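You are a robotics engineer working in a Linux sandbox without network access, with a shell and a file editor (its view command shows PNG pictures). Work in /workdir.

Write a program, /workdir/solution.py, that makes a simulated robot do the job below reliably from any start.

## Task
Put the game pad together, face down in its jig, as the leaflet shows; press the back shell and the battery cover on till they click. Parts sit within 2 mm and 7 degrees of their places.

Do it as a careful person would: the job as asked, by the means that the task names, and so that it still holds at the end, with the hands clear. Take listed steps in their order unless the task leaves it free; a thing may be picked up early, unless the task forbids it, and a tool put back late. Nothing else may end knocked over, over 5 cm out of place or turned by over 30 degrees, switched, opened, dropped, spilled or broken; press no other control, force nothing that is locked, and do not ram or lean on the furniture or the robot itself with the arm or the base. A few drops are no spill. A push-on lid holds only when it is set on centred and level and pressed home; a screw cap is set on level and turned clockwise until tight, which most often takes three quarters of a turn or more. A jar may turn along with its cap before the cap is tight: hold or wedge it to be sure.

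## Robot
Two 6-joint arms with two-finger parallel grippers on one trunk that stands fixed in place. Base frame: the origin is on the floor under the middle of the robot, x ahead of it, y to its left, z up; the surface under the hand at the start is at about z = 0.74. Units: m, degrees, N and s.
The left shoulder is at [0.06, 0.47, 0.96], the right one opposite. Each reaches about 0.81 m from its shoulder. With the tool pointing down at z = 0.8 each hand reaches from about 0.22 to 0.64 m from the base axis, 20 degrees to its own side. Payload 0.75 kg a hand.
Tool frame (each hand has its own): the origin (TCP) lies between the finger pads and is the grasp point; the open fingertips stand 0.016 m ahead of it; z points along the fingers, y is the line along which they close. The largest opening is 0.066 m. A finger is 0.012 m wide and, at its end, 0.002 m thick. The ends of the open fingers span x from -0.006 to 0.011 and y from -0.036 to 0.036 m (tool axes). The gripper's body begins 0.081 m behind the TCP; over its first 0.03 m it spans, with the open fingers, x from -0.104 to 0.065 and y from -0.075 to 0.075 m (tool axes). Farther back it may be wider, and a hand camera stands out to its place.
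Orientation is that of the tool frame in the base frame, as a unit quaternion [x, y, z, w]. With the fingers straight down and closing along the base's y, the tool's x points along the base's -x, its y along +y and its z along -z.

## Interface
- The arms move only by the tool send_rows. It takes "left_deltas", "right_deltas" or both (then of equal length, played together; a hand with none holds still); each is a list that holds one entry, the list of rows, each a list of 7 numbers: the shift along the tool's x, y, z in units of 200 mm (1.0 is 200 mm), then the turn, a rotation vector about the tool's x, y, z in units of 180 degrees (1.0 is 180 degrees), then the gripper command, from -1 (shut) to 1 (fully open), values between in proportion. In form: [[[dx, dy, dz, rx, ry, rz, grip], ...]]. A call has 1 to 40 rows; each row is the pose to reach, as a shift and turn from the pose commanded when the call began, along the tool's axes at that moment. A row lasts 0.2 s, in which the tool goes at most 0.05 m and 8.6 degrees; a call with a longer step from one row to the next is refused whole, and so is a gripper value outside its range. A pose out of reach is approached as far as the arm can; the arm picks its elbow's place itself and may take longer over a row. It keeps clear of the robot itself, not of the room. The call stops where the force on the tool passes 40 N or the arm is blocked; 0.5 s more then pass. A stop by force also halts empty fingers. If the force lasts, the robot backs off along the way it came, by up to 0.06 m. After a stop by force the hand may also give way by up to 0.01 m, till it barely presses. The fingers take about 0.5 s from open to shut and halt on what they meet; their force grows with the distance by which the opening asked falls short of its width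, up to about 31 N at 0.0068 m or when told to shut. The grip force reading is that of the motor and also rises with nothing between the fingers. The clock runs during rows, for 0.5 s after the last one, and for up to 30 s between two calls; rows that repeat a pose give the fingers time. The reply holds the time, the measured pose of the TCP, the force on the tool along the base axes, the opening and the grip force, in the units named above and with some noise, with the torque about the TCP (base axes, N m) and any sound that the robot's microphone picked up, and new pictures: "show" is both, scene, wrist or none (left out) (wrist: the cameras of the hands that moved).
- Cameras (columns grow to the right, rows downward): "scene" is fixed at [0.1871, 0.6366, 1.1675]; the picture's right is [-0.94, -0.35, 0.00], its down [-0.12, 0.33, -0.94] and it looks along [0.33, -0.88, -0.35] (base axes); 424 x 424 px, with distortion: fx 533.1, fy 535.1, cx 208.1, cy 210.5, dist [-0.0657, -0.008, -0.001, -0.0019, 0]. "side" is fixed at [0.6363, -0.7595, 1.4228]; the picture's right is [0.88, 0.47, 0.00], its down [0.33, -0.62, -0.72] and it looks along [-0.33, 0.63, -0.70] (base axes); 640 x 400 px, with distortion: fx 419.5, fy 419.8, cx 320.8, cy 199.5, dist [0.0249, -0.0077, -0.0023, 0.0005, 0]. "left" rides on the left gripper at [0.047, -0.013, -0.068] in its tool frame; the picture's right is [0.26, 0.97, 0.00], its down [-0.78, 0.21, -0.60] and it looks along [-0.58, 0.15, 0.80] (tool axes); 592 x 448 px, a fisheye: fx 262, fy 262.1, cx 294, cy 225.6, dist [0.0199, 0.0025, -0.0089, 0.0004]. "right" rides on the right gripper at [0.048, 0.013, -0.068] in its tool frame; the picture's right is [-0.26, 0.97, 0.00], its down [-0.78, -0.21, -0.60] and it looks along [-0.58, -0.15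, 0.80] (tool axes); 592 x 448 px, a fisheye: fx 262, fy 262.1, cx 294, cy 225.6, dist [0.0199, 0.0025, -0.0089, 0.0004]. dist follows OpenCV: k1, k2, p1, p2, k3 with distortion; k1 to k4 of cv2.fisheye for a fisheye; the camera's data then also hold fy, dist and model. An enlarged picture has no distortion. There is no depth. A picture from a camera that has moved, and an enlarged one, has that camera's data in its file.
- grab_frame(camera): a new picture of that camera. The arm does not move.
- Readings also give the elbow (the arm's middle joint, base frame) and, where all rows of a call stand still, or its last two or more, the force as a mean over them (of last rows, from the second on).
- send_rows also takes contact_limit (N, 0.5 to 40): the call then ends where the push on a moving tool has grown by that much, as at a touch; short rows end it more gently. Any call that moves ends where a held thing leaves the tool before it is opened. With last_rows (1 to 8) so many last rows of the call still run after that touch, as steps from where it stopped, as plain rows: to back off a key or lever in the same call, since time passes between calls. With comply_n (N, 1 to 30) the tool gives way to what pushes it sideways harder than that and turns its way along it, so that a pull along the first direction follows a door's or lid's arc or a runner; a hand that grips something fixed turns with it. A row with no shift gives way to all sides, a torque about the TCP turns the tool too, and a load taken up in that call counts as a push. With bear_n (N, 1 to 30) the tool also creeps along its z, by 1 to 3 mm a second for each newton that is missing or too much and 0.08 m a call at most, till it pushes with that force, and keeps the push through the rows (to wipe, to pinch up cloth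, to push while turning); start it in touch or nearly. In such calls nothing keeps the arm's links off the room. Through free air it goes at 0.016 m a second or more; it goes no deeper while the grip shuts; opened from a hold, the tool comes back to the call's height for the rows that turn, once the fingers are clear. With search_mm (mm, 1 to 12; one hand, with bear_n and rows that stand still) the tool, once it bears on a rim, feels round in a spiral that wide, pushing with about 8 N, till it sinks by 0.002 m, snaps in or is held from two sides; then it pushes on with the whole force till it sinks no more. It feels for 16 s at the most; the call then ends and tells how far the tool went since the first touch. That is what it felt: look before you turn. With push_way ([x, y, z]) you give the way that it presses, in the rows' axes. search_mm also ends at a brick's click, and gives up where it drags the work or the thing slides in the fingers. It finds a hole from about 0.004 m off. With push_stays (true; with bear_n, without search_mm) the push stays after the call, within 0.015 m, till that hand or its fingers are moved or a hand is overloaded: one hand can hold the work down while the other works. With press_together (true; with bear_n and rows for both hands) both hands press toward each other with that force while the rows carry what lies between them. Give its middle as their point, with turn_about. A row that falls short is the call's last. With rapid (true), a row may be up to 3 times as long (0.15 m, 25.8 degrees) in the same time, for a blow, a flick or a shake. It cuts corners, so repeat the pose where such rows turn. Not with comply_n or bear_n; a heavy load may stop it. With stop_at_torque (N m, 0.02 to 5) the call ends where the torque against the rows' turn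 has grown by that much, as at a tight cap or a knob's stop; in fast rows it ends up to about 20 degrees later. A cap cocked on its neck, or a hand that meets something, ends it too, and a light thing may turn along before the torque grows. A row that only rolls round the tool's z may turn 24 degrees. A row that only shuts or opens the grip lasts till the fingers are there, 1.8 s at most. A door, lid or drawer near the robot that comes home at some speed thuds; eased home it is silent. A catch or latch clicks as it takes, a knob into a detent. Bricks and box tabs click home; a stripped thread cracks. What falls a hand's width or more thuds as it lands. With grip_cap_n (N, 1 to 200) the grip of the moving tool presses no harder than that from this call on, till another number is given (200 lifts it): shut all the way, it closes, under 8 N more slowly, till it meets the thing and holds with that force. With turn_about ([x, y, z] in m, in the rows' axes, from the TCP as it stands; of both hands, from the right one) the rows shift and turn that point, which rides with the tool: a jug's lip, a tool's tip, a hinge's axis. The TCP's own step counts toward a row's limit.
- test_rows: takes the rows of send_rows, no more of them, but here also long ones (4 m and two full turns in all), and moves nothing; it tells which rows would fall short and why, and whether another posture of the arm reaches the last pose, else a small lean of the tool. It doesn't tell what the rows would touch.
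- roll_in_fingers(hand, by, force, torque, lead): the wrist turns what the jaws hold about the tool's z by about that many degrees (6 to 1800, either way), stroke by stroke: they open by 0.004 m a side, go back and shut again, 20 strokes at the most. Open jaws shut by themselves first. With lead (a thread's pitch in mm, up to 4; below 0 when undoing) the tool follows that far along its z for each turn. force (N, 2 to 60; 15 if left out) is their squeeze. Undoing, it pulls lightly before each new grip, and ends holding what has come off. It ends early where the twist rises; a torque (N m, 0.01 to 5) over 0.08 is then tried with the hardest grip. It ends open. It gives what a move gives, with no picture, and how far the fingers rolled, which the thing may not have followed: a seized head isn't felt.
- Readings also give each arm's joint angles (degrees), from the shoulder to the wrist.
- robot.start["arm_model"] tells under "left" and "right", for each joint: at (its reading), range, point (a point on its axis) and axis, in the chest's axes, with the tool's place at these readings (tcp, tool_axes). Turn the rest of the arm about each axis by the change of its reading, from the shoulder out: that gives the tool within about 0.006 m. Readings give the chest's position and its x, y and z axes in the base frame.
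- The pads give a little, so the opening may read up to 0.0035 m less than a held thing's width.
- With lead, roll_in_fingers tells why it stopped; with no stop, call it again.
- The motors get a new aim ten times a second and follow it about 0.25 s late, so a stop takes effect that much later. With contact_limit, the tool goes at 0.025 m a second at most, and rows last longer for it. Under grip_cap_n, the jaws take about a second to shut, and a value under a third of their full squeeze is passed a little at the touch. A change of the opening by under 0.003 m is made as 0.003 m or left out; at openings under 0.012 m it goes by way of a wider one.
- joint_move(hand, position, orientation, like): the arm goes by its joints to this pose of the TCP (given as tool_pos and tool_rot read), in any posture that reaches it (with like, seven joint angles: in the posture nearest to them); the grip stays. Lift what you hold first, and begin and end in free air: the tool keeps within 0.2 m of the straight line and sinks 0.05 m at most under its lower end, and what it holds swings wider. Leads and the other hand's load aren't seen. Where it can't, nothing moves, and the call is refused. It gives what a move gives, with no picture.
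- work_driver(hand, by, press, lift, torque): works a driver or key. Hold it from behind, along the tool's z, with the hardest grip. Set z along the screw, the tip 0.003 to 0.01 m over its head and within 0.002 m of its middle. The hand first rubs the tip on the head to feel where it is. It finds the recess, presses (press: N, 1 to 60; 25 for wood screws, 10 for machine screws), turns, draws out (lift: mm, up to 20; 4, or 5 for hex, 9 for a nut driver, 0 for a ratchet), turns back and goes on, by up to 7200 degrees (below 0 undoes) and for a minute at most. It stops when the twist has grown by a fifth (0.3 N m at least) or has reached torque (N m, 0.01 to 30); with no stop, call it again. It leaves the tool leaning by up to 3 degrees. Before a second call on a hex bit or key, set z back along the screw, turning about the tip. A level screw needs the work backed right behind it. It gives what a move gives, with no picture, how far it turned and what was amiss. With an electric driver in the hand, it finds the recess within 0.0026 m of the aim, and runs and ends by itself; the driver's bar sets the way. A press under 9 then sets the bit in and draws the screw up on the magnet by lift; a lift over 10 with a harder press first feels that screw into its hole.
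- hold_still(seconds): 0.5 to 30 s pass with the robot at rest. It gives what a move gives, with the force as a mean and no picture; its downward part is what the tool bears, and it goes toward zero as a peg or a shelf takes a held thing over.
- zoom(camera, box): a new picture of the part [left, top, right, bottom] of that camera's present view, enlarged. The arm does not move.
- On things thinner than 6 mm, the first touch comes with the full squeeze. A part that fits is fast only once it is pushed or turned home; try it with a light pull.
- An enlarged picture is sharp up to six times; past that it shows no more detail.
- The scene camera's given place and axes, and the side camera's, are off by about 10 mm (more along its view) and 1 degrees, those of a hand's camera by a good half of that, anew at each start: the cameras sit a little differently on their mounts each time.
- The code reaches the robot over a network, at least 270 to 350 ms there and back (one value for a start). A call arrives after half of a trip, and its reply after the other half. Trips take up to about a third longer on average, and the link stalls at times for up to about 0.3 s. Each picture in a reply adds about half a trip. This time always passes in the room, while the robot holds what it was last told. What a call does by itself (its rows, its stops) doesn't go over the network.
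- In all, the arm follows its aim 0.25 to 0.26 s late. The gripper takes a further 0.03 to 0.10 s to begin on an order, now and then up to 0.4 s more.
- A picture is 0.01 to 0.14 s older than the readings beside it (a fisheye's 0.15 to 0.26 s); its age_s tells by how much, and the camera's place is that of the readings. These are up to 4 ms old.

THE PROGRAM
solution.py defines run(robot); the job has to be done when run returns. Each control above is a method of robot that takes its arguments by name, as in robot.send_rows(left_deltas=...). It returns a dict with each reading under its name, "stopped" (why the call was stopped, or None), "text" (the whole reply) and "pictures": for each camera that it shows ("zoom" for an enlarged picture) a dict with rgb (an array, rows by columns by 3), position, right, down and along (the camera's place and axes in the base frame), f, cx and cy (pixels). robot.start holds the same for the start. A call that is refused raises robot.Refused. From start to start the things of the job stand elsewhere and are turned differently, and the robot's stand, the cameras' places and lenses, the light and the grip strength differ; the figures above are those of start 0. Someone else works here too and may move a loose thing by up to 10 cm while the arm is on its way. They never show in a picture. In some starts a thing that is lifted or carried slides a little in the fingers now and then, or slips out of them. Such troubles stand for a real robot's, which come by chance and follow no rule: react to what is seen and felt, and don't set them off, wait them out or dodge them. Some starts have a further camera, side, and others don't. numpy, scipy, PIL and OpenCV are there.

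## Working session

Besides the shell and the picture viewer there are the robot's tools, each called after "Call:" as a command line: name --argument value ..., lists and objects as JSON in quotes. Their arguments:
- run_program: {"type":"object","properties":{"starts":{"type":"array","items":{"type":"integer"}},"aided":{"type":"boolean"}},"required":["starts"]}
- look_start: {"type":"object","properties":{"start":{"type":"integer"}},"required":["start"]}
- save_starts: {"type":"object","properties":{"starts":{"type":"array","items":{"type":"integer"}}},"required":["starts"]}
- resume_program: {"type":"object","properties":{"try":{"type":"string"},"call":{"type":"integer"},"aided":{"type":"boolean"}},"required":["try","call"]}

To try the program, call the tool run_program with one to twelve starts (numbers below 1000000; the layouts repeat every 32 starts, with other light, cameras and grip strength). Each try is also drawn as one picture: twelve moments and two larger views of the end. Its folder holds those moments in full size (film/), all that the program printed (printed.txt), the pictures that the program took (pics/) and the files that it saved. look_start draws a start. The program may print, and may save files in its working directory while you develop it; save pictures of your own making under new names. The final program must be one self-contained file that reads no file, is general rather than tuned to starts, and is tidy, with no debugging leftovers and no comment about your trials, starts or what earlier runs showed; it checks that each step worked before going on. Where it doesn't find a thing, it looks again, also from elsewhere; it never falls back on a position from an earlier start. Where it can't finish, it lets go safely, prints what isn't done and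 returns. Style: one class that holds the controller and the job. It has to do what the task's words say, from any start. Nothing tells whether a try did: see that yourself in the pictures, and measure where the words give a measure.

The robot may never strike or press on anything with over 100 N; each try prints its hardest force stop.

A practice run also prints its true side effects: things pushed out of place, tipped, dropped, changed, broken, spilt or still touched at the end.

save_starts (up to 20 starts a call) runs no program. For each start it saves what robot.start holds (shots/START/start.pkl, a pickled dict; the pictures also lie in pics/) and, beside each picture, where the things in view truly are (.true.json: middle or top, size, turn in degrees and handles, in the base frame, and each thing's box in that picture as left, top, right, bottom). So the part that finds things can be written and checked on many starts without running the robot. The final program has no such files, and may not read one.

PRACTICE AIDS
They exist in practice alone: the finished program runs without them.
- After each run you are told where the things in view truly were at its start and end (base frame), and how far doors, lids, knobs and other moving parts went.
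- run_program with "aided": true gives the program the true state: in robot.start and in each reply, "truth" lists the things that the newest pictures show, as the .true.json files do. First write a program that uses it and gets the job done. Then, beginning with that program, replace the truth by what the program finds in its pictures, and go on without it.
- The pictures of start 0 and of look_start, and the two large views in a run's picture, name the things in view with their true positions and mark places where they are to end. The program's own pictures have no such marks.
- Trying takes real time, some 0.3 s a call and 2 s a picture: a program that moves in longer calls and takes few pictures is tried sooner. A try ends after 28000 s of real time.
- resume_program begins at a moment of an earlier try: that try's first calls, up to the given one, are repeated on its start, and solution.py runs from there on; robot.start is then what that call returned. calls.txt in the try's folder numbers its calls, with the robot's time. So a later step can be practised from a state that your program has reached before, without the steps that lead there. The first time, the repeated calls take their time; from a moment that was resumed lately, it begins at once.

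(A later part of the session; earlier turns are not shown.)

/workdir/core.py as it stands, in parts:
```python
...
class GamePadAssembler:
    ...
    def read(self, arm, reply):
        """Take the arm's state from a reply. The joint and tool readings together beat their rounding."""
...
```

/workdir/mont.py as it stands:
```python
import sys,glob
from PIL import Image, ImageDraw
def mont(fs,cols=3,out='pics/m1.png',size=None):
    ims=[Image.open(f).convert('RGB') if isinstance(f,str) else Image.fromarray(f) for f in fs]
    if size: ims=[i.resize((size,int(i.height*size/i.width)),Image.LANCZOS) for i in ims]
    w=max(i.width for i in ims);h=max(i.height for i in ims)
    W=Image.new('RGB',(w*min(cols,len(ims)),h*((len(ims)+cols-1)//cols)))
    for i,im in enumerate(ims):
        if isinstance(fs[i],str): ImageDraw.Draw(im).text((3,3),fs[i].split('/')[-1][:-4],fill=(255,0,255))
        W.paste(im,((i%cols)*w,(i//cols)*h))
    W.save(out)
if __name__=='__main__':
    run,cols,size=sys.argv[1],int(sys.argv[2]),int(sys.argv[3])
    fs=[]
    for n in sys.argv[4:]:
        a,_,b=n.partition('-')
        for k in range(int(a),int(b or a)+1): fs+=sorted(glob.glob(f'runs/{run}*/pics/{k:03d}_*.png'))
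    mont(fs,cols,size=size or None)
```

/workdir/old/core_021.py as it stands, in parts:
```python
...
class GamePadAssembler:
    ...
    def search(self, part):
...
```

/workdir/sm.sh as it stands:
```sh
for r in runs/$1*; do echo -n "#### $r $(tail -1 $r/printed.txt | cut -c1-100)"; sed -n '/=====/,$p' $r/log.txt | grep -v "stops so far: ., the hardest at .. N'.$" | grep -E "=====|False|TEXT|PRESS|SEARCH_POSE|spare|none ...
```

```bash
cd /workdir && sh sm.sh 078 | cut -c1-700; for r in 524 533; do echo "== $r"; grep -E "=====|fit[0-9]+ v[0-9]+ front shell|PROBE.*|INSERT" runs/078_start$r/log.txt | awk '/===== [6-9]/{p=1} p' | grep -E "=====|front shell" | cut -c1-100 | head -24; done
```

```text
#### runs/078_start521 done 965.7  |dire p. |star p. |oran pss. |oran ps.. |crea < 387.1 SEARCH_POSE True [406.4 -91.2 741.6 y-179.9 t0.7] 0.94 139>ps. |crea < 439.7 SEARCH_POSE True [329.3 -30.1 742.1 y-47.5 t0.6] 0.9 122>ps. |rubb p. |rubb Rpp. < 637.4 SEARCH_POSE True [474.3 -46.2 748.3 y-90.1 t0.9] 0.95 134>.pt. |boar ps. |back < 730.4 SEARCH_POSE True [550.1 -261.9 739.8 y-126.9 t0.3] 0.95 734>pp.*P. |batt Rpss. |cove Rps.*P. |end 
#### runs/078_start522 done 892.0  |dire < 155.8 SEARCH_POSE True [381.2 -41.5 740.1 y-83.0 t1.1] 0.91 230>p. |star p. |oran ps. |oran ps.. |crea < 364.8 SEARCH_POSE True [397.0 -369.3 740.3 y-44.8 t0.4] 0.95 139>p.pt. |crea ps. |rubb p.. |rubb Rpp.. |boar p. |back p.*P. |batt ps. |cove ps.*P. |end 
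#### runs/078_start524 FAILED the board cannot be brought into its place 3431.3 |dire < 155.8 SEARCH_POSE True [333.5 -124.2 740.6 y-115.5 t0.1] 0.94 238>ps. |star p. |oran ps. |oran < 304.7 SEARCH_POSE False [597.4 -34.0 740.2 y47.0 t0.2] 0.26 -81> < 304.7 EXAMINE False [597.0 -34.3 740.6 y45.0 t0.0]>Rps.. |crea < 435.7 SEARCH_POSE True [330.2 -337.2 741.2 y138.3 t0.6] 0.9 121>p. |crea < 492.7 SEARCH_POSE True [372.1 -52.7 740.4 y-136.0 t0.7] 0.96 141>ps. |rubb Rpp. |rubb p. < 674.0 PLAN none start strip [470.5 -99.4 746.8 y-90.2 t0.2]> < 674.0 SLIDE_CLEAR False [470.5 -99.4 746.8 y-90.2 t0.2]> < 690.1 SEARCH_POSE True [469.3 -104.5 759.8 y89.9 t0.6] 0.88 156> < 703.5 HELD False 0.0 chg [ 0
#### runs/078_start526 done 860.1  |dire ps. |star p. |oran p. |oran p. |crea ps.pt. |crea < 432.3 SEARCH_POSE True [391.9 16.1 741.3 y-138.1 t0.6] 0.93 137>ps. |rubb p. |rubb p. |boar p. |back p.*P. |batt p. |cove Rps.*P. |end 
#### runs/078_start528 done 1018.0  |dire < 151.6 SEARCH_POSE True [375.7 59.8 742.0 y71.7 t0.1] 0.93 228>pss. |star R < 258.7 SEARCH_POSE True [637.6 79.8 741.0 y-60.9 t0.5] 0.91 177>p. |oran p. |oran ps. |crea < 438.0 SEARCH_POSE True [456.4 -128.6 741.6 y44.2 t0.5] 0.95 146>ps. < 498.5 SEARCH_POSE True [515.7 -54.8 752.9 y-93.0 t3.6] 0.92 169> < 513.2 SEARCH_POSE False [520.6 -55.9 749.2 y85.5 t9.6] 0.8 94> < 513.2 PICK_UP False> < 531.2 SEARCH_POSE True [519.0 -55.6 750.1 y-90.0 t0.2] 1.0 202>.. |crea ps. |rubb p. |rubb Rpp. |boar Rpps. |back p.*P. |batt ps. |cove ppp.*P. |end 
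#### runs/078_start530 done 860.1  |dire p. |star ps. |oran < 248.9 SEARCH_POSE True [308.9 -277.0 740.4 y-48.7 t0.4] 0.93 131>p. |oran p.. |crea < 341.2 SEARCH_POSE True [339.1 -254.4 740.5 y43.7 t0.6] 0.94 135>ps.pt. |crea < 417.8 SEARCH_POSE True [379.1 -42.4 740.9 y-1.2 t0.7] 0.93 132>ps. |rubb Rpp. |rubb p. |boar Rp.pt. |back p.*P. |batt ps. |cove ps.*P. |end 
#### runs/078_start533 done 1415.3 PERCHED |dire p. |star ps. |oran < 250.7 SEARCH_POSE True [297.4 -91.6 740.8 y47.5 t0.4] 0.94 135>p. |oran < 299.0 SEARCH_POSE True [313.7 -338.4 740.3 y-45.7 t0.6] 0.95 137>ps. |crea < 356.3 SEARCH_POSE True [312.1 -135.6 740.6 y138.0 t0.6] 0.95 140>p. |crea < 403.4 SEARCH_POSE True [582.9 -73.8 741.2 y-135.0 t0.5] 0.96 157>p. |rubb Rp < 525.7 TEXT ['stopped in row 9 (right hand): the held thing left the t> < 525.7 HELD False 4.6 chg [ 0. 0. 0. -0. -0. 0.] [-61.9 -25.1 38.0 > < 525.7 INSERT False> < 534.3 SEARCH_POSE False [445.5 -97.4 758.5 y90.7 t9.8] 0.58 79> < 534.3 EXAMINE False [443.8 -92.6 755.4 y-90.1 t0.5]> < 546.3 SEARCH_POSE True [408.7 -56.9 74
#### runs/078_start536 done 1007.1  |dire Rp. |star Rp. |oran p. |oran p. |crea < 409.2 SEARCH_POSE True [391.4 -142.6 741.0 y134.9 t0.6] 0.91 128>ps.pt. |crea ps. |rubb R < 585.0 SEARCH_POSE True [350.0 60.1 741.3 y104.8 t0.2] 0.94 444>pp. |rubb Rpp.. |boar Rpps. |back p.*P. |batt < 900.6 SEARCH_POSE True [628.8 -192.0 740.8 y174.2 t0.2] 1.0 176>p. |cove Rps.*P. |end 
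#### runs/078_start59 done 1190.5  |dire p. |star < 200.4 SEARCH_POSE True [353.0 127.4 741.4 y67.6 t0.4] 0.94 187>p. |oran p. |oran p. |crea < 345.4 SEARCH_POSE True [367.5 -144.6 741.1 y45.8 t0.7] 0.95 153>p.pt.. |crea < 422.2 SEARCH_POSE True [443.6 21.0 742.1 y-134.9 t0.5] 0.91 142>ps. |rubb p. |rubb R < 543.3 TEXT ['stopped in row 13 (left hand): the held thing left the t> < 543.3 HELD False 0.0 chg [ 0. 0. 0. -0. -0. 0.] [-99.1 -172.8 19.1> < 556.1 SEARCH_POSE True [359.8 113.3 741.7 y138.1 t0.0] 1.0 507>ppp. |boar p. |back < 678.5 SEARCH_POSE True [576.8 -217.9 739.9 y-74.4 t0.3] 0.93 708>pppppps.*P. |batt ppsssspsspsps < 954.8 INSERT False>pss. |cove <1066.7 SEARCH_POSE True [620.1 -
#### runs/078_start62 done 982.1  |dire p. |star ps. |oran Rps. |oran ps. |crea < 439.9 SEARCH_POSE True [416.4 -15.3 741.4 y43.9 t0.5] 0.94 137>pss.pt. |crea ps. |rubb ps. |rubb p. |boar p. |back p.*P. |batt Rps.pt.pt.pt. |cove p.*P. |end 
#### runs/078_start91 done 1018.5  |dire < 159.8 SEARCH_POSE False [425.7 -62.7 741.9 y-47.1 t0.5] 0.44 -35> < 159.8 EXAMINE False [426.0 -62.8 741.5 y-45.0 t0.0]>p. |star < 252.4 SEARCH_POSE True [353.9 126.9 742.7 y67.8 t2.3] 0.92 181>p. |oran ps. |oran p. |crea ps.pt. |crea < 486.4 SEARCH_POSE True [444.5 21.1 742.0 y-88.5 t0.6] 0.92 131>ps. |rubb ps. |rubb Rpp. |boar p. |back < 754.0 SEARCH_POSE True [576.8 -217.9 740.5 y-74.4 t0.2] 0.95 730>p.*P. |batt pppp. |cove Rpspss.*P. |end 
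#### runs/078_start94 done 969.0  |dire ps. |star ps. |oran Rpss. |oran p. |crea ps. |crea < 512.1 SEARCH_POSE True [567.9 92.8 741.6 y-89.3 t0.5] 0.96 157>pss. |rubb p. |rubb p. |boar p. |back ps.*P. |batt Rps. |cove pss.*P. |end 
== 524
 539.8 ===== 6 rubber call 236
 611.7 fit197 v89 front shell m0.94 t0.90 d [-0.23  0.83  0.44] [-0.05 -0.06 -0.02]
 624.8 fit199 v91 front shell m0.98 t0.45 d [-0.18  0.86  0.42] [-0.02 -0.08 -0.09]
 624.8 ===== 7 rubber call 271
 652.5 fit207 v96 front shell m0.94 t0.31 d [0.16 1.01 0.18] [ 0.05 -0.16 -0.13]
 667.4 fit209 v98 front shell m0.96 t0.55 d [-0.13  0.78  0.14] [-0.   -0.2  -0.08]
 786.8 fit270 v110 front shell m0.67 t0.75 d [0.   0.99 0.17] [-0.    0.11  0.11]
 794.0 fit272 v111 front shell m0.61 t0.65 d [ 0.13  1.39 -0.89] [-0.06  0.26  0.03]
 812.9 fit274 v113 front shell m0.78 t0.46 d [-0.66  0.09 -0.74] [0.05 0.04 0.11]
 851.0 fit299 v117 front shell m0.76 t0.86 d [-0.58  0.84 -0.11] [0.03 0.05 0.26]
 859.6 fit301 v118 front shell m0.74 t0.47 d [ 0.48 -0.11  1.06] [-0.    0.17  0.54]
 878.0 fit309 v120 front shell m0.64 t0.86 d [ 0.09  0.23 -0.08] [-0.01  0.   -0.6 ]
 896.9 fit312 v121 front shell m0.66 t0.63 d [ 0.12  0.21 -0.18] [-0.11  0.02 -0.08]
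 910.9 fit315 v122 front shell m0.65 t0.59 d [ 0.18  0.31 -0.11] [-0.11  0.07 -0.06]
 926.1 fit318 v123 front shell m0.63 t0.89 d [ 0.15  1.16 -0.06] [ 0.01 -0.23  0.1 ]
 940.0 fit321 v124 front shell m0.65 t0.56 d [-0.    0.53 -0.34] [-0.06  0.11  0.01]
 951.8 fit324 v125 front shell m0.66 t0.60 d [ 0.4   0.29 -0.14] [-0.1   0.01 -0.03]
 982.3 fit331 v129 front shell m0.73 t0.83 d [-0.67  0.9   0.5 ] [-0.03 -0.02 -0.08]
 992.5 fit333 v130 front shell m0.64 t0.43 d [ 0.15 -0.16  0.71] [-0.04  0.14  0.34]
1005.6 fit335 v132 front shell m0.84 t1.00 d [-0.25  0.36  0.82] [-0.06 -0.14  0.03]
1021.0 fit338 v133 front shell m0.76 t1.00 d [-0.37  0.47  1.82] [ 0.01 -0.21  0.35]
1028.6 fit377 v137 front shell m0.78 t0.34 d [-0.5   0.68 -1.63] [-0.01 -0.04 -0.07]
1065.2 fit380 v138 front shell m0.85 t0.40 d [0.06 0.4  1.29] [ 0.01 -0.2   0.34]
1079.2 fit383 v139 front shell m0.83 t0.45 d [-0.07  0.38  1.1 ] [ 0.08 -0.19  0.3 ]
== 533
 450.8 ===== 6 rubber call 199
 570.1 fit204 v84 front shell m0.95 t0.98 d [-0.24  0.37  0.1 ] [-0.01 -0.01 -0.06]
 579.3 fit206 v85 front shell m0.97 t0.99 d [-0.4   0.19  0.12] [-0.05  0.02 -0.06]
 596.2 fit208 v87 front shell m0.96 t0.29 d [-0.39  0.19  0.58] [ 0.07  0.17 -0.04]
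 596.2 ===== 7 rubber call 258
 633.2 fit216 v92 front shell m0.88 t0.34 d [-0.46  0.1   1.06] [ 0.05  0.4  -0.12]
 647.8 fit218 v94 front shell m0.93 t0.46 d [-0.65 -0.27  0.41] [-0.03  0.12 -0.03]
 647.8 ===== 8 board call 280
 718.7 fit236 v103 front shell m0.98 t0.15 d [-0.04 -0.05 -0.23] [-0.   -0.04 -0.11]
 732.8 fit238 v104 front shell m1.00 t0.18 d [-0.46 -0.19 -0.28] [-0.   -0.03  0.12]
 748.0 fit240 v106 front shell m0.97 t0.15 d [-0.43  0.01  0.02] [-0.04  0.01  0.  ]
 748.0 ===== 9 back shell call 322
 776.7 fit247 v110 front shell m0.00 t1.00 d [-0.  0.  0.] [-0.  0. -0.]
 793.1 fit249 v112 front shell m0.00 t1.00 d [-0.  0.  0.] [-0. -0. -0.]
 810.3 fit252 v113 front shell m1.00 t0.94 d [-0.15 -0.43 -0.04] [ 0.01 -0.    0.05]
 810.3 ===== 10 battery call 349
 865.6 ===== 11 cover call 377
1415.3 ===== 12 end call 647
```

```bash
cd /workdir && awk '$1>=667 && $1<=790' runs/078_start524/log.txt | grep -vE "  mv|  cr" | cut -c1-140 | awk '!/^ *[0-9.]+ fit/ || $1==667.4 || $1<675' | head -40; echo; for r in runs/078*; do grep -B4 "REVIEW \['" $r/log.txt | grep -E "REVIEW|fit" | cut -c1-110 | sed "s|^|${r##*_} |"; done | head -50
```

```text
 667.4 fit209 v98 front shell m0.96 t0.55 d [-0.13  0.78  0.14] [-0.   -0.2  -0.08]
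 667.4 fit210 v98 rubber m1.00 t0.66 d [ 0.23 -0.16 -0.1 ] [ 0.06 -0.08 -0.09]
 667.4 fit211 v98 rubber m1.00 t0.66 d [-0.18  0.26 -1.8 ] [ 0.52  0.25 -0.21]
 667.4 SEATING True [ 0.23 -0.16 -0.1   0.06 -0.08 -0.09]
 667.4 fit212 v99 strip m1.00 t1.00 d [-2.89  0.48 -1.75] [ 1.65  2.9  -0.09]
 667.4 REVIEW ['start strip']
 667.4 INSTALL 1
 667.4 PLAN start strip [470.5 -101.7 748.6 y-90.3 t0.0] right c14.6 w11 l7 tilt15 off [-2.  0.] 
 674.0 fit213 v100 strip m0.98 t1.00 d [-2.3   0.02 -1.84] [-0.07  0.23  0.03]
 674.0 EXAMINE True [470.5 -99.4 746.8 y-90.2 t0.2]
 674.0 PLAN none start strip [470.5 -99.4 746.8 y-90.2 t0.2]
 674.0 SLIDE_CLEAR False [470.5 -99.4 746.8 y-90.2 t0.2]
 684.5 UNKNOWN_PARTS start st[ 469 -103  757]4.1
 684.5 PLAN start strip [469.2 -102.6 756.6 y-90.0 t0.0] right c11.2 w11 l6 tilt15 off [-2.  0.] 
 690.1 SEARCH_POSE True [469.3 -104.5 759.8 y89.9 t0.6] 0.88 156
 690.1 EXAMINE True [469.3 -104.4 759.6 y-90.1 t0.4]
 690.1 PLAN start strip [469.3 -104.4 759.6 y-90.1 t0.4] right c11.0 w11 l6 tilt15 off [-2.  0.] 
 701.3 SET_GRIP 0 -> 0.0 0.0
 703.5 HELD False 0.0 chg [ 0.  0.  0. -0. -0. -0.] [3.0 -6.7 31.9 y0.0 t0.8]
 703.5 PICK_UP False
 705.2 PLAN start strip [469.8 -104.7 756.6 y-90.2 t0.8] right c11.2 w11 l6 tilt15 off [-2.  0.] 
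 708.3 SEARCH_POSE True [471.1 -99.1 746.3 y89.7 t1.5] 0.94 159
 708.3 EXAMINE True [471.1 -99.1 746.3 y89.7 t1.5]
 708.3 PLAN none start strip [471.1 -99.1 746.3 y89.7 t1.5]
 731.2 BEAR 4 [3.9, 3.9, 1.1] None [420.9  -76.97 752.37] aim [ 3.18  6.8  25.33]
 736.5 PRESS right 4
 736.5 SLIDE_CLEAR True [416.1 -84.1 740.6 y89.7 t0.0]
 736.5 PLAN start strip [416.1 -84.1 740.6 y89.7 t0.0] right c10.9 w11 l6 tilt15 off [2. 0.] 
 741.7 SEARCH_POSE False [416.1 -83.9 740.4 y89.5 t0.3] 0.28 -88
 741.7 EXAMINE False [416.1 -84.1 740.6 y89.7 t0.0]
 749.7 UNKNOWN_PARTS start st[ 472 -102  757]4.1
 749.7 PLAN start strip [472.1 -101.7 756.6 y-90.0 t0.0] right c11.0 w11 l6 tilt15 off [-2.  0.] 
 755.5 SEARCH_POSE True [474.4 -98.5 748.3 y89.9 t5.7] 0.97 177
 755.5 EXAMINE True [473.3 -100.8 753.1 y-90.2 t0.5]
 755.5 PLAN start strip [473.3 -100.8 753.1 y-90.2 t0.5] right c11.0 w11 l6 tilt15 off [-2.  0.] 
 773.0 PROBE 4 [0.58 1.34 2.18] [ 0.3  -0.01 -0.13] 
 774.9 PROBE 4 [0.6  1.3  2.17] [ 0.32  0.03 -0.16] 
 776.7 PROBE 4 [0.64 1.3  2.02] [ 0.42  0.12 -0.16] 
 778.5 PROBE 4 [0.57 1.29 2.21] [ 0.55  0.37 -0.26] 
 780.4 PROBE 4 [0.61 1.23 1.98] [ 0.58  0.37 -0.26] 

start521  370.4 fit81 v52 button m1.00 t1.00 d [ 0.13 -0.69 -2.11] [-6.95 -1.3  -0.01]
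start521  370.4 fit82 v53 strip m0.90 t0.17 d [ 0.04 -0.18  0.25] [ 0.88 -0.03 -0.  ]
start521  370.4 fit83 v54 button m1.00 t1.00 d [-0.51  0.2  -0.12] [0.07 0.21 0.  ]
start521  370.4 REVIEW ['start strip']
start521  630.8 fit177 v93 rubber m1.00 t0.74 d [ 0.13 -0.37 -0.12] [ 0.17  0.04 -0.25]
start521  630.8 fit178 v93 rubber m1.00 t0.74 d [ 0.37  0.04 -0.25] [-1.36 -0.12 -0.13]
start521  630.8 fit179 v94 strip m0.98 t1.00 d [-2.4   0.   -1.96] [0.26 1.77 0.19]
start521  630.8 REVIEW ['start strip']
start522  347.1 fit100 v51 button m0.77 t0.80 d [-0.04 -0.45 -1.08] [1.93 0.29 0.6 ]
start522  347.1 fit101 v52 strip m0.95 t0.22 d [-0.01 -0.07  0.01] [ 0.56 -1.11 -1.36]
start522  347.1 fit102 v53 button m1.00 t1.00 d [ 0.07 -0.37 -0.16] [ 0.16  0.43 -0.19]
start522  347.1 REVIEW ['start strip']
start522  530.7 fit163 v81 rubber m1.00 t0.67 d [-0.29  0.2  -0.08] [ 0.04 -0.16  0.03]
start522  530.7 fit164 v81 rubber m1.00 t0.67 d [-0.13 -0.19 -2.11] [-0.08 -0.06  0.02]
start522  530.7 fit165 v82 strip m0.96 t1.00 d [ 2.1   0.12 -1.89] [ 0.85 -1.32 -0.89]
start522  530.7 REVIEW ['start strip']
start522  629.3 fit181 v94 rubber m0.99 t0.94 d [-0.   -0.82  0.38] [ 0.29  0.01 -0.05]
start522  629.3 fit182 v94 rubber m0.99 t0.94 d [ 0.26 -0.17  0.4 ] [ 0.1  -0.07 -0.07]
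start522  629.3 fit183 v95 strip m0.96 t1.00 d [-2.75  0.05 -1.58] [-0.29  2.02 -0.84]
start522  629.3 REVIEW ['start strip']
start524  418.5 fit116 v58 button m0.99 t1.00 d [-0.43 -1.08 -3.19] [-5.03  3.18  0.06]
start524  418.5 fit117 v59 strip m0.93 t0.15 d [-0.2  -0.34  0.38] [-2.03  0.33 -0.01]
start524  418.5 fit118 v60 button m1.00 t1.00 d [ 0.12 -0.18  0.2 ] [-0.11  0.09  0.03]
start524  418.5 REVIEW ['start strip']
start524  667.4 fit210 v98 rubber m1.00 t0.66 d [ 0.23 -0.16 -0.1 ] [ 0.06 -0.08 -0.09]
start524  667.4 fit211 v98 rubber m1.00 t0.66 d [-0.18  0.26 -1.8 ] [ 0.52  0.25 -0.21]
start524  667.4 fit212 v99 strip m1.00 t1.00 d [-2.89  0.48 -1.75] [ 1.65  2.9  -0.09]
start524  667.4 REVIEW ['start strip']
start528  487.9 fit178 v66 strip m0.83 t0.30 d [-1.42  0.59 -0.21] [0.15 0.64 0.15]
start528  487.9 fit179 v67 button m0.98 t0.99 d [-0.25  0.44  0.29] [ 0.17  0.61 -0.09]
start528  487.9 fit180 v68 button m0.97 t1.00 d [ 0.59 -0.23  0.27] [ 0.27 -0.61  0.4 ]
start528  487.9 REVIEW ['start strip']
start530  324.7 fit83 v50 button m0.99 t1.00 d [ 0.59  0.29 -2.44] [ 0.43 -0.29 -0.09]
start530  324.7 fit84 v51 strip m0.95 t0.16 d [-0.47 -0.31  0.05] [ 0.24  0.02 -0.95]
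start530  324.7 fit85 v52 button m1.00 t1.00 d [-0.4  -0.18 -0.21] [-0.14  0.35  0.12]
start530  324.7 REVIEW ['start strip']
start536  719.8 fit167 v101 rubber m1.00 t0.72 d [-0.23 -0.03 -0.02] [ 0.08 -0.06  0.15]
start536  719.8 fit168 v101 rubber m1.00 t0.72 d [ 0.61 -0.32 -0.22] [ 0.11 -0.3  -0.08]
start536  719.8 fit169 v102 strip m1.00 t1.00 d [-3.16  0.39 -1.94] [0.4  2.06 0.06]
start536  719.8 REVIEW ['start strip']
start59  405.4 fit119 v59 strip m0.82 t0.15 d [-0.    0.1   0.66] [-0.43 -0.04 -0.75]
start59  405.4 fit120 v60 button m1.00 t1.00 d [ 0.08  0.45 -0.07] [0.23 0.06 0.31]
start59  405.4 fit121 v61 button m1.00 t1.00 d [ 0.09  0.1  -0.22] [0.27 0.11 0.39]
start59  405.4 REVIEW ['start strip']
```

```bash
cd /workdir && sed -n '/===== 10 /,/===== 12 /p' runs/078_start533/log.txt | grep -E "=====|PLAN|HELD|PROBE|INSERT|SEATING|PRESS|back shell|TEXT" | cut -c1-135 | head -70
```

```text
 810.3 ===== 10 battery call 349
 810.3 PLAN battery [381.6 -296.6 740.5 y43.2 t0.0] right c0.6 w25 l4.5 tilt5 off [1. 0.] 
 816.0 PLAN battery [381.6 -296.2 740.6 y42.9 t0.1] right c0.6 w25 l4.5 tilt5 off [1. 0.] 
 828.4 HELD True 24.3 chg [-1.03  0.04  0.01 -0.19  0.02 -0.18] [142.1 -85.4 15.1 y133.7 t0.4]
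 834.8 HELD True 24.3 chg [ 0.16  0.01 -0.32  0.09  0.07  0.07] [-0.3 -1.2 42.9 y180.0 t0.1]
 834.8 fit259 v117 back shell m0.98 t0.34 d [0.4  0.07 0.13] [ 0.11 -0.14 -0.07]
 840.3 PROBE 4 [1.12 1.06 3.75] [ 0.57 -0.06 -0.09] 
 842.2 HELD True 24.3 chg [ 0.04  0.05 -0.16 -0.14 -0.12  0.11] [0.0 0.2 44.5 y-179.9 t0.4]
 842.2 fit261 v118 back shell m0.99 t0.39 d [ 0.48 -0.02  0.21] [ 0.14 -0.14 -0.02]
 859.5 PROBE 4 [-0.23  0.11 -0.21] [-0.38 -0.3  -0.06] stir2.5 [1.46 1.38]
 859.5 HELD True 24.3 chg [-0.21 -0.1  -0.07  1.41  0.95  0.12] [-0.7 0.0 34.1 y179.8 t1.0]
 859.5 INSERT True
 865.6 fit263 v120 back shell m0.41 t0.25 d [-0.38  0.23 -0.39] [ 0.   -0.07  0.05]
 865.6 SEATING True [ 0.09  0.2   0.13 -1.26 -2.36  0.85]
 865.6 ===== 11 cover call 377
 865.6 PLAN cover [301.4 -17.1 740.5 y83.2 t0.0] right c1.1 w34 l5 tilt10 off [1. 0.] 
 871.4 PLAN cover [301.8 -18.0 740.7 y82.8 t0.3] right c1.1 w34 l5 tilt10 off [1. 0.] 
 882.0 HELD True 33.8 chg [-0.69 -0.03 -0.02  0.08 -0.19  0.45] [-136.8 -168.1 15.5 y172.6 t0.1]
 888.5 HELD True 33.8 chg [-0.    0.01  0.03 -0.15  0.09 -0.08] [0.4 -0.7 45.8 y179.9 t0.3]
 888.5 fit271 v124 back shell m0.37 t0.79 d [ 0.06  0.03 -0.04] [ 0.03  0.04 -0.04]
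 898.6 PROBE 4 [0.51 0.9  2.56] [ 0.18  0.14 -0.19] 
 900.5 PROBE 4 [1.21 1.17 2.31] [0.45 0.21 0.1 ] 
 902.3 PROBE 4 [0.7  1.05 2.14] [ 0.35  0.29 -0.16] 
 904.2 PROBE 4 [0.27 0.99 2.15] [ 0.28  0.33 -0.17] 
 906.1 PROBE 4 [1.   0.95 1.88] [ 0.49  0.29 -0.07] 
 908.6 PROBE 4 [2.79 1.03 6.22] [ 0.82  0.05 -0.42] 
 910.4 HELD True 33.8 chg [-0.34 -0.02 -0.42  0.71 -1.25 -0.43] [1.4 -0.4 42.1 y-179.6 t1.2]
 910.4 fit273 v125 back shell m0.36 t0.74 d [ 0.53 -0.03 -0.21] [ 0.03 -0.    0.08]
 919.4 PROBE 4 [0.58 0.39 2.34] [ 0.51 -1.56  0.01] 
 921.3 PROBE 4 [1.88 0.73 2.29] [ 0.83 -1.6  -0.03] 
 923.4 PROBE 4 [1.64 0.77 2.42] [ 0.73 -1.65 -0.04] 
 925.4 PROBE 4 [1.69 0.71 2.44] [ 0.59 -1.7   0.05] 
 927.6 PROBE 4 [1.73 0.84 2.44] [ 0.52 -1.82  0.08] 
 944.7 PROBE 4 [-0.87  0.92  3.15] [-0.34 -1.48  0.02] stir2.5 [3.   1.34]
 946.6 HELD True 34.6 chg [-0.34 -0.1  -2.41  5.5   0.54 -0.69] [-0.0 1.1 43.9 y179.8 t5.6]
 946.6 fit275 v126 back shell m0.52 t0.82 d [-0.11  0.45 -0.38] [0.01 0.   0.11]
 957.2 PROBE 4 [0.34 1.09 1.9 ] [ 0.47 -0.02 -0.06] 
 959.1 PROBE 4 [-0.3   0.75  1.86] [ 0.24  0.19 -0.04] 
 960.9 PROBE 4 [-0.26  0.88  1.72] [ 0.33  0.26 -0.04] 
 977.5 PROBE 4 [-0.29  0.33  4.17] [0.16 0.74 0.14] stir2.6999999999999997 [2.39 1.98]
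 979.3 HELD True 35.0 chg [-0.35 -0.19 -1.47  3.61 -0.92 -0.58] [1.6 -1.5 42.6 y179.9 t3.3]
 979.3 fit277 v127 back shell m0.43 t1.00 d [ 0.48 -0.3  -0.  ] [ 0.03 -0.07 -0.11]
 979.3 INSERT False
 987.9 HELD True 35.0 chg [ 0.3  -0.21 -0.68  0.54  0.37  0.16] [8.2 -99.5 10.0 y135.3 t1.1]
 995.1 PLAN cover [370.0 -160.0 740.5 y45.0 t0.0] right c1.0 w34 l5 tilt10 off [1. 0.] 
 998.2 PLAN cover [368.4 -157.8 740.5 y44.9 t0.2] right c1.0 w34 l5 tilt10 off [1. 0.] 
1011.0 HELD True 33.8 chg [-1.11  0.   -0.07 -0.09 -0.33  0.04] [2.3 -100.2 15.0 y135.1 t0.3]
1017.2 HELD True 33.8 chg [ 0.45 -0.02  2.21  0.36  0.47  0.06] [0.3 -0.6 42.1 y179.8 t0.4]
1017.2 fit284 v132 back shell m0.49 t1.00 d [ 1.28 -0.66  0.58] [ 0.    0.02 -0.1 ]
1024.4 PROBE 4 [0.49 0.65 4.11] [ 0.44  0.51 -0.05] 
1026.3 HELD True 33.8 chg [-0.25  0.04  0.53  0.49 -0.09 -0.2 ] [0.1 -0.2 41.9 y-179.7 t0.6]
1026.3 fit286 v133 back shell m0.63 t1.00 d [ 0.99 -0.82  2.07] [-0.1  -0.06 -0.17]
1038.4 PROBE 4 [-1.01 -1.02  1.66] [ 0.23  0.1  -0.1 ] stir2.5 [0.64 0.84]
1040.5 HELD True 33.8 chg [ 0.08 -0.02 -1.02  0.47  0.36 -0.25] [-0.5 0.9 39.2 y-179.9 t0.7]
1043.3 HELD True 33.8 chg [ 0.06 -0.06 -0.08 -0.24  0.15  0.04] [0.0 0.9 44.5 y179.9 t0.7]
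1043.3 fit289 v135 back shell m0.53 t1.00 d [ 0.29 -0.45 -0.58] [0.01 0.03 0.19]
1062.6 PROBE 4 [0.41 0.45 1.95] [-0.16  0.74  0.01] stir2.6999999999999997 [-0.07  0.13]
1064.6 HELD True 34.2 chg [-0.06 -0.1  -1.55  4.   -0.22 -0.48] [0.1 0.3 42.7 y180.0 t3.9]
1064.6 fit291 v136 back shell m0.46 t1.00 d [ 0.53 -0.98  0.24] [ 0.04 -0.15  0.01]
1085.3 PROBE 4 [0.84 0.57 2.  ] [ 0.33  0.01 -0.08] stir2.9 [0.22 0.44]
1087.3 HELD True 34.6 chg [-0.36  0.22 -0.46  3.01 -1.11 -0.53] [0.4 -0.0 43.8 y179.7 t3.2]
1087.3 fit293 v137 back shell m0.46 t1.00 d [ 0.29 -0.86  0.54] [ 0.03 -0.14 -0.04]
1097.8 PROBE 4 [-0.43  0.42 -0.57] [-0.24 -0.38 -0.13] 
1113.4 PROBE 4 [0.32 0.93 2.57] [-0.26 -0.25 -0.18] stir3.0999999999999996 [0.81 0.84]
1115.3 HELD True 34.6 chg [ 0.29 -0.15 -1.38  0.81  0.53  0.43] [0.3 -0.7 41.8 y179.5 t0.8]
1115.3 fit295 v138 back shell m0.75 t1.00 d [ 0.29 -1.1   2.51] [-0.07  0.23 -0.16]
1134.1 PROBE 4 [-0.14  0.63  2.43] [ 0.69  0.42 -0.2 ] stir3.3 [1.03 1.49]
1136.0 HELD True 34.6 chg [ 0.08  0.08 -0.84 -2.03  3.62  0.3 ] [-0.3 0.6 45.8 y-179.3 t4.4]
1136.0 fit297 v139 back shell m0.69 t1.00 d [ 0.09 -0.39  1.76] [-0.06 -0.21 -0.66]
1158.4 PROBE 4 [-0.82  0.07  2.36] [-0.42  0.35 -0.09] stir3.5 [0.94 1.93]
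```

```bash
cd /workdir && awk '$1>=842 && $1<=866' runs/078_start533/log.txt | cut -c1-135; awk '$2>=842 && $2<=866' runs/078_start533/calls.txt | tr '\n' ';'; python - <<'EOF'
from mont import *
fs=[f'runs/078_start533/f/{i:03d}.jpg' for i in (261,262,263)]
mont(fs,3,size=520)
EOF
```

```text
 842.2   mv r [ 468. -154.  788.] err [ 0.28 -0.36  1.19] [ 0.15 -0.14 -0.25] F [9.7, 7.0, -0.6] rch 505
 842.2 fit260 v118 battery m1.00 t1.00 d [-0.05  0.06  0.16] [ 0.15 -0.12 -0.09]
 842.2 HELD True 24.3 chg [ 0.04  0.05 -0.16 -0.14 -0.12  0.11] [0.0 0.2 44.5 y-179.9 t0.4]
 842.2 fit261 v118 back shell m0.99 t0.39 d [ 0.48 -0.02  0.21] [ 0.14 -0.14 -0.02]
 845.5   cr 4 [-1.05 -0.86 -0.84] [-0.33 -0.18 -0.09] 
 847.3   cr 3 [ 0.37  0.58 -0.43] [ 0.02 -0.5   0.1 ] 
 849.0   cr 3 [ 0.46  0.6  -0.25] [ 0.04 -0.5   0.07] 
 859.5 PROBE 4 [-0.23  0.11 -0.21] [-0.38 -0.3  -0.06] stir2.5 [1.46 1.38]
 859.5 fit262 v119 battery m0.93 t1.00 d [ 0.13 -0.2   0.1 ] [-1.4   0.95 -0.25]
 859.5 HELD True 24.3 chg [-0.21 -0.1  -0.07  1.41  0.95  0.12] [-0.7 0.0 34.1 y179.8 t1.0]
 859.5 INSERT True
 865.6   mv r [ 468. -154.  799.] err [-0.88 -1.58 -2.78] [-0.35  0.35 -0.15] F [-3.5, -2.5, -3.1] rch 506
 865.6 fit263 v120 back shell m0.41 t0.25 d [-0.38  0.23 -0.39] [ 0.   -0.07  0.05]
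 865.6 fit264 v120 battery m0.71 t0.70 d [0.09 0.2  0.13] [-1.26 -2.36  0.85]
 865.6 fit265 v120 battery m0.64 t0.82 d [ 0.26 -0.31 -0.25] [-3.81  3.9  -0.66]
 865.6 SEATING True [ 0.09  0.2   0.13 -1.26 -2.36  0.85]
 865.6 REVIEW []
 865.6 ===== 11 cover call 377
 865.6 INSTALL 11
 865.6 PLAN cover [301.4 -17.1 740.5 y83.2 t0.0] right c1.1 w34 l5 tilt10 off [1. 0.] 
363 842.2 s send_rows;364 842.6 s zoom;365 845.5 s send_rows;366 847.3 s send_rows;367 849.0 s send_rows;368 850.9 s send_rows;369 852.7 s send_rows;370 854.6 s send_rows;371 856.2 s send_rows;372 857.9 s send_rows;373 859.5 s send_rows;374 859.9 s zoom;375 862.5 s send_rows;376 865.6 s send_rows;377 866.0 s zoom;
```

View /workdir/pics/m1.png

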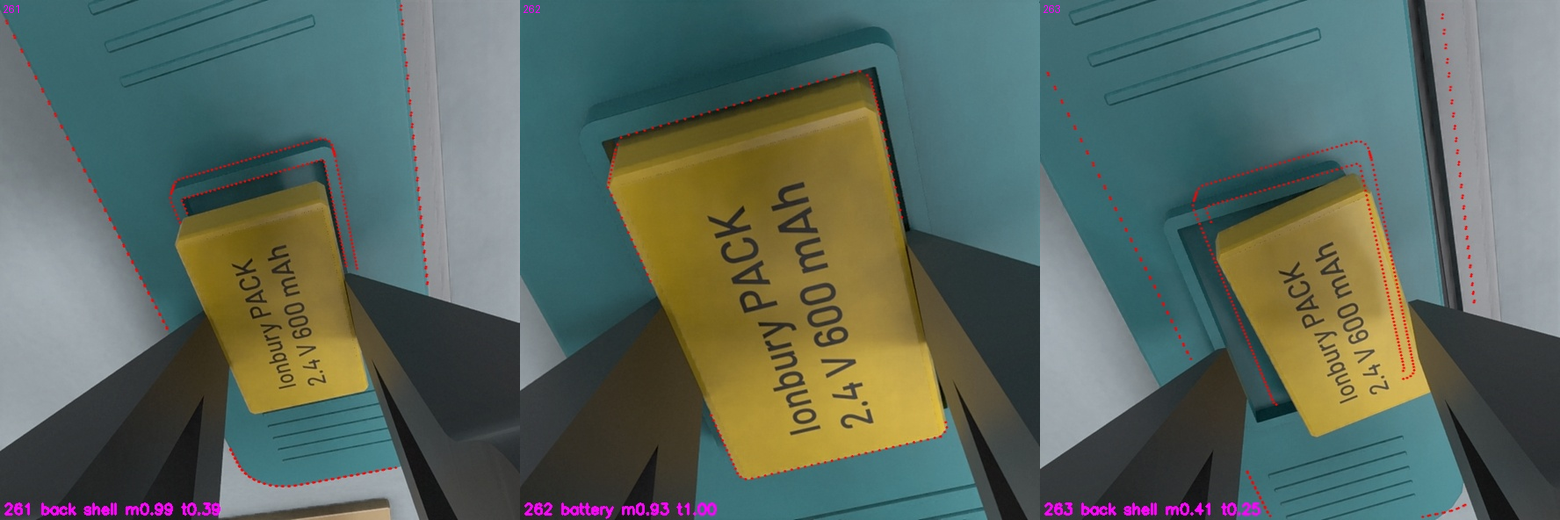

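```bash
cd /workdir && sed -n '/===== 10 /,/===== 11 /p' runs/078_start59/log.txt | grep -E "PLAN|HELD|PROBE|INSERT|SEATING|PRESS|back shell|TEXT" | cut -c1-125 | head -42; echo; sed -n '/===== 10 /,/===== 11 /p' runs/078_start62/log.txt | grep -E "INSERT|SEATING|PRESS|back shell|stir" | cut -c1-125; python - <<'EOF'
import glob,re
rows=[]
for f in glob.glob('runs/078*/log.txt'):
    L=open(f).read().split('\n')
    for i,l in enumerate(L):
        if 'REVIEW' in l:
            j=i-1
            while ' fit' in L[j]:
                m=re.search(r'v\d+ (\w+) m([\d.]+) t([\d.]+) d \[([^\]]*)\]',L[j]); rows.append((m[1],float(m[2]),float(m[3]),sum(float(x)**2 for x in m[4].split())**.5)); j-=1
import numpy as np
for k in ('button','key','strip','rubber'):
    a=np.array([r[1:] for r in rows if r[0]==k])
    if len(a): print(k,len(a),'match',np.sort(a[:,0])[:6],'tone',np.sort(a[:,1])[:5],'d',np.sort(a[:,2])[-5:].round(1))
EOF
```

```text
 776.6 PLAN battery [457.1 -157.0 741.0 y42.5 t0.0] right c12.5 w41 l4.5 tilt40 off [-0. -4.] 
 785.3 PLAN battery [457.0 -155.6 740.7 y41.4 t0.1] right c12.5 w41 l4.5 tilt40 off [-0. -4.] 
 801.3 PROBE 4 [ 0.18  0.83 -1.49] [ 1.6  -0.26 -0.93] 
 805.0 HELD True 40.2 chg [ 0.08  0.3   0.12 -0.32  0.28  0.06] [154.4 -66.8 12.1 y130.6 t0.9]
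 811.4 HELD True 40.2 chg [ 0.08 -0.04  0.05  0.35 -0.04  0.15] [0.9 0.9 42.9 y179.1 t0.2]
 811.4 fit255 v108 back shell m0.98 t0.97 d [-0.69  0.55  1.22] [-0.06  0.07  0.07]
 820.7 PROBE 4 [0.75 0.07 2.36] [-0.09  0.47  0.21] 
 822.8 HELD True 40.2 chg [-0.09 -0.02  0.17 -0.11 -0.11 -0.09] [-0.2 0.4 45.0 y-179.9 t0.2]
 822.8 fit257 v109 back shell m0.99 t0.99 d [-0.2   0.23  0.48] [-0.08 -0.    0.08]
 841.9 PROBE 4 [1.29 2.01 2.74] [-0.32 -0.5   0.21] stir2.5 [0.98 0.09]
 843.8 HELD True 40.2 chg [-0.01  0.04 -0.34  0.19 -0.57  0.19] [0.4 -0.6 42.4 y179.8 t0.4]
 843.8 fit259 v110 back shell m0.99 t0.99 d [-0.32  0.17  0.65] [-0.11  0.02  0.07]
 854.0 PROBE 4 [-0.38  0.55  0.52] [-0.07 -1.02  0.65] stir2.6999999999999997 [1.88 1.5 ]
 854.0 HELD True 39.9 chg [-1.04  0.22 -1.99 -0.6  -0.68 -0.9 ] [-1.1 -0.6 37.3 y-179.2 t1.6]
 856.8 HELD True 40.2 chg [ 1.01 -0.11  1.88 -0.35 -0.62  0.04] [-1.9 0.4 49.0 y-178.6 t1.5]
 856.8 fit262 v112 back shell m0.99 t0.98 d [-0.22  0.1   0.11] [-0.1  -0.    0.07]
 873.0 PROBE 4 [0.65 0.62 1.2 ] [ 0.39 -0.35 -0.26] stir2.9 [1.62 1.88]
 873.0 HELD True 40.2 chg [-0.79 -0.21 -0.64  0.98 -4.41  0.99] [-0.7 1.5 36.6 y178.8 t4.8]
 875.8 HELD True 40.2 chg [ 0.16  0.05  0.23 -0.15 -0.95 -0.08] [-0.3 1.9 43.6 y178.8 t5.3]
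 875.8 fit265 v114 back shell m1.00 t0.97 d [-0.31  0.07  0.19] [-0.12  0.02  0.08]
 890.4 PROBE 4 [-0.18  0.17  0.46] [-0.13 -0.17 -0.02] stir3.0999999999999996 [2.07 2.32]
 890.4 HELD True 40.2 chg [-0.7  -0.14 -0.52  0.97  0.56  0.25] [-0.3 0.2 36.2 y179.4 t0.7]
 893.2 HELD True 40.2 chg [ 0.25  0.03  0.51  0.22 -3.64 -0.21] [0.9 1.3 42.2 y179.5 t3.1]
 893.2 fit268 v116 back shell m0.99 t0.98 d [-0.38  0.28  0.49] [-0.12  0.09  0.04]
 903.8 PROBE 4 [0.21 1.17 1.09] [0.12 0.06 0.09] 
 909.2 PROBE 4 [0.46 0.41 2.61] [0.45 0.15 0.1 ] stir3.3 [1.95 2.43]
 911.1 HELD True 40.2 chg [-0.06  0.01 -0.42  0.77  0.01 -0.39] [1.2 -1.7 38.7 y-180.0 t1.1]
 911.1 fit270 v117 back shell m0.98 t0.98 d [-0.56  0.29  1.21] [-0.14  0.09  0.08]
 920.0 PROBE 4 [-0.99 -0.74  2.49] [ 0.95 -0.02 -0.21] stir3.5 [2.27 2.72]
 922.0 HELD True 40.2 chg [-0.17 -0.05  0.03  0.11 -1.2  -0.11] [-1.4 2.1 46.5 y-179.9 t1.2]
 922.0 fit272 v118 back shell m0.99 t0.94 d [-0.18 -0.14 -1.03] [-0.13  0.01  0.1 ]
 925.4 HELD True 40.2 chg [ 0.01  0.   -0.05  0.01 -0.05 -0.  ] [0.0 1.3 40.3 y-179.9 t0.5]
 925.4 fit274 v119 back shell m0.99 t0.99 d [-0.1   0.26  0.07] [-0.11 -0.01  0.09]
 933.8 PROBE 4 [ 0.06 -0.05  0.63] [ 0.65  0.38 -0.3 ] 
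 937.3 PROBE 4 [0.7  1.2  3.87] [ 0.71  0.22 -0.13] stir3.9 [1.58 2.2 ]
 939.2 HELD True 40.2 chg [ 0.01  0.01 -0.01  0.09 -0.11  0.08] [0.8 -0.6 38.7 y-180.0 t0.4]
 939.2 fit276 v120 back shell m0.99 t0.99 d [-0.29  0.17  0.19] [-0.12  0.01  0.05]
 947.4 PROBE 4 [0.15 0.81 0.3 ] [-0.44 -0.34  0.22] 
 952.7 PROBE 4 [-0.82 -0.49  1.67] [-0.12  0.38  0.34] stir4.1 [2.07 3.  ]
 954.8 INSERT False
 962.5 HELD True 40.2 chg [ 0.05  0.09 -0.29 -0.68  0.64 -0.14] [0.8 -94.2 10.6 y-135.0 t0.8]
 970.0 PLAN battery [430.0 0.0 741.0 y135.0 t0.0] left c13.3 w25 l4.5 tilt35 off [-3.  0.] 

 859.6 fit183 v116 back shell m0.98 t0.92 d [-0.09 -0.07 -0.15] [-0.13  0.04  0.05]
 869.2 fit185 v117 back shell m0.98 t0.99 d [-0.17  0.04 -0.15] [-0.13  0.01  0.06]
 879.9 PROBE 4 [-0.69 -0.06 -0.09] [0.14 0.31 0.03] stir2.5 [ 2.19 -0.62]
 879.9 INSERT True
 885.1 fit187 v119 back shell m0.92 t0.47 d [ 0.07  0.1  -0.14] [-0.12  0.05  0.  ]
 885.1 SEATING True [ 0.2   1.23  1.17 -3.29  1.   -0.48]
 901.2 PRESS left None
 901.2 fit190 v120 back shell m0.87 t0.39 d [ 0.17 -0.11 -0.04] [-0.05 -0.04 -0.05]
 901.2 SEATING True [ 0.2   0.13 -0.33  6.32  1.48 -0.74]
 914.0 PRESS left None
 914.0 fit193 v121 back shell m0.89 t0.38 d [ 0.2  -0.04 -0.2 ] [-0.06  0.01 -0.12]
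 914.0 SEATING True [ 0.    0.22  0.18  6.13  1.98 -0.9 ]
 926.2 PRESS left None
 926.2 fit196 v122 back shell m0.89 t0.38 d [-0.11 -0.11 -0.13] [-0.1   0.   -0.02]
 926.2 SEATING True [ 0.07 -0.21  0.55  0.11  0.31 -0.17]
button 75 match [0.86 0.95 0.96 0.97 0.97 0.97] tone [0.78 0.8  0.86 0.87 0.88] d [1.6 1.8 2.2 2.2 2.6]
key 13 match [0.98 0.98 0.98 0.99 0.99 0.99] tone [0.8  0.81 0.82 0.92 0.98] d [0.9 1.1 1.3 1.8 2.1]
strip 61 match [0.   0.82 0.83 0.89 0.9  0.9 ] tone [0.05 0.15 0.15 0.15 0.16] d [2.8 3.1 3.2 3.4 3.7]
rubber 2 match [0.98 0.99] tone [0.92 0.93] d [2.  3.1]
```

```bash
cd /workdir && ls runs/065_start30/pics | grep png | tail -22 | tr '\n' ' '; awk 'NR>=345 && NR<=385 {printf "%s %s %s; ",$1,$2,$4}' runs/065_start30/calls.txt
```

```text
366_zoom.png 371_zoom.png 373_zoom.png 382_zoom.png 389_zoom.png 394_zoom.png 398_zoom.png 402_zoom.png 404_zoom.png 406_zoom.png 411_zoom.png 413_zoom.png 419_zoom.png 429_zoom.png 433_zoom.png 435_zoom.png 440_zoom.png 444_zoom.png 455_zoom.png 461_zoom.png 467_zoom.png 474_zoom.png 345 808.8 send_rows; 346 809.1 zoom; 347 811.4 send_rows; 348 813.4 send_rows; 349 821.9 send_rows; 350 822.2 zoom; 351 823.9 send_rows; 352 826.5 send_rows; 353 826.8 zoom; 354 832.3 send_rows; 355 832.6 zoom; 356 835.5 send_rows; 357 835.9 zoom; 358 838.6 send_rows; 359 840.4 send_rows; 360 842.0 send_rows; 361 844.2 send_rows; 362 844.5 zoom; 363 851.2 send_rows; 364 851.5 zoom; 365 854.3 send_rows; 366 856.1 send_rows; 367 857.8 send_rows; 368 860.2 send_rows; 369 862.0 send_rows; 370 862.4 zoom; 371 864.5 send_rows; 372 866.3 send_rows; 373 868.2 send_rows; 374 869.8 send_rows; 375 871.6 send_rows; 376 873.3 send_rows; 377 882.1 send_rows; 378 884.0 send_rows; 379 884.3 zoom; 380 887.0 send_rows; 381 895.6 send_rows; 382 897.4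 send_rows; 383 897.7 zoom; 384 900.1 send_rows; 385 900.4 zoom; 
```

```bash
cd /workdir && python mont.py 065_start30 4 380 389 394 398 402 404 406 411 413; awk 'NR>=385 && NR<=405 {printf "%s %s %s; ",$1,$2,$4}' runs/065_start30/calls.txt
```

```text
385 900.4 zoom; 386 902.5 send_rows; 387 904.3 send_rows; 388 912.9 send_rows; 389 914.7 send_rows; 390 915.0 zoom; 391 916.7 send_rows; 392 919.3 send_rows; 393 919.6 zoom; 394 924.6 send_rows; 395 926.8 send_rows; 396 928.6 send_rows; 397 930.4 send_rows; 398 932.2 send_rows; 399 934.0 send_rows; 400 938.0 send_rows; 401 939.1 joint_move; 402 941.2 send_rows; 403 943.0 send_rows; 404 943.3 zoom; 405 946.0 send_rows; 
```

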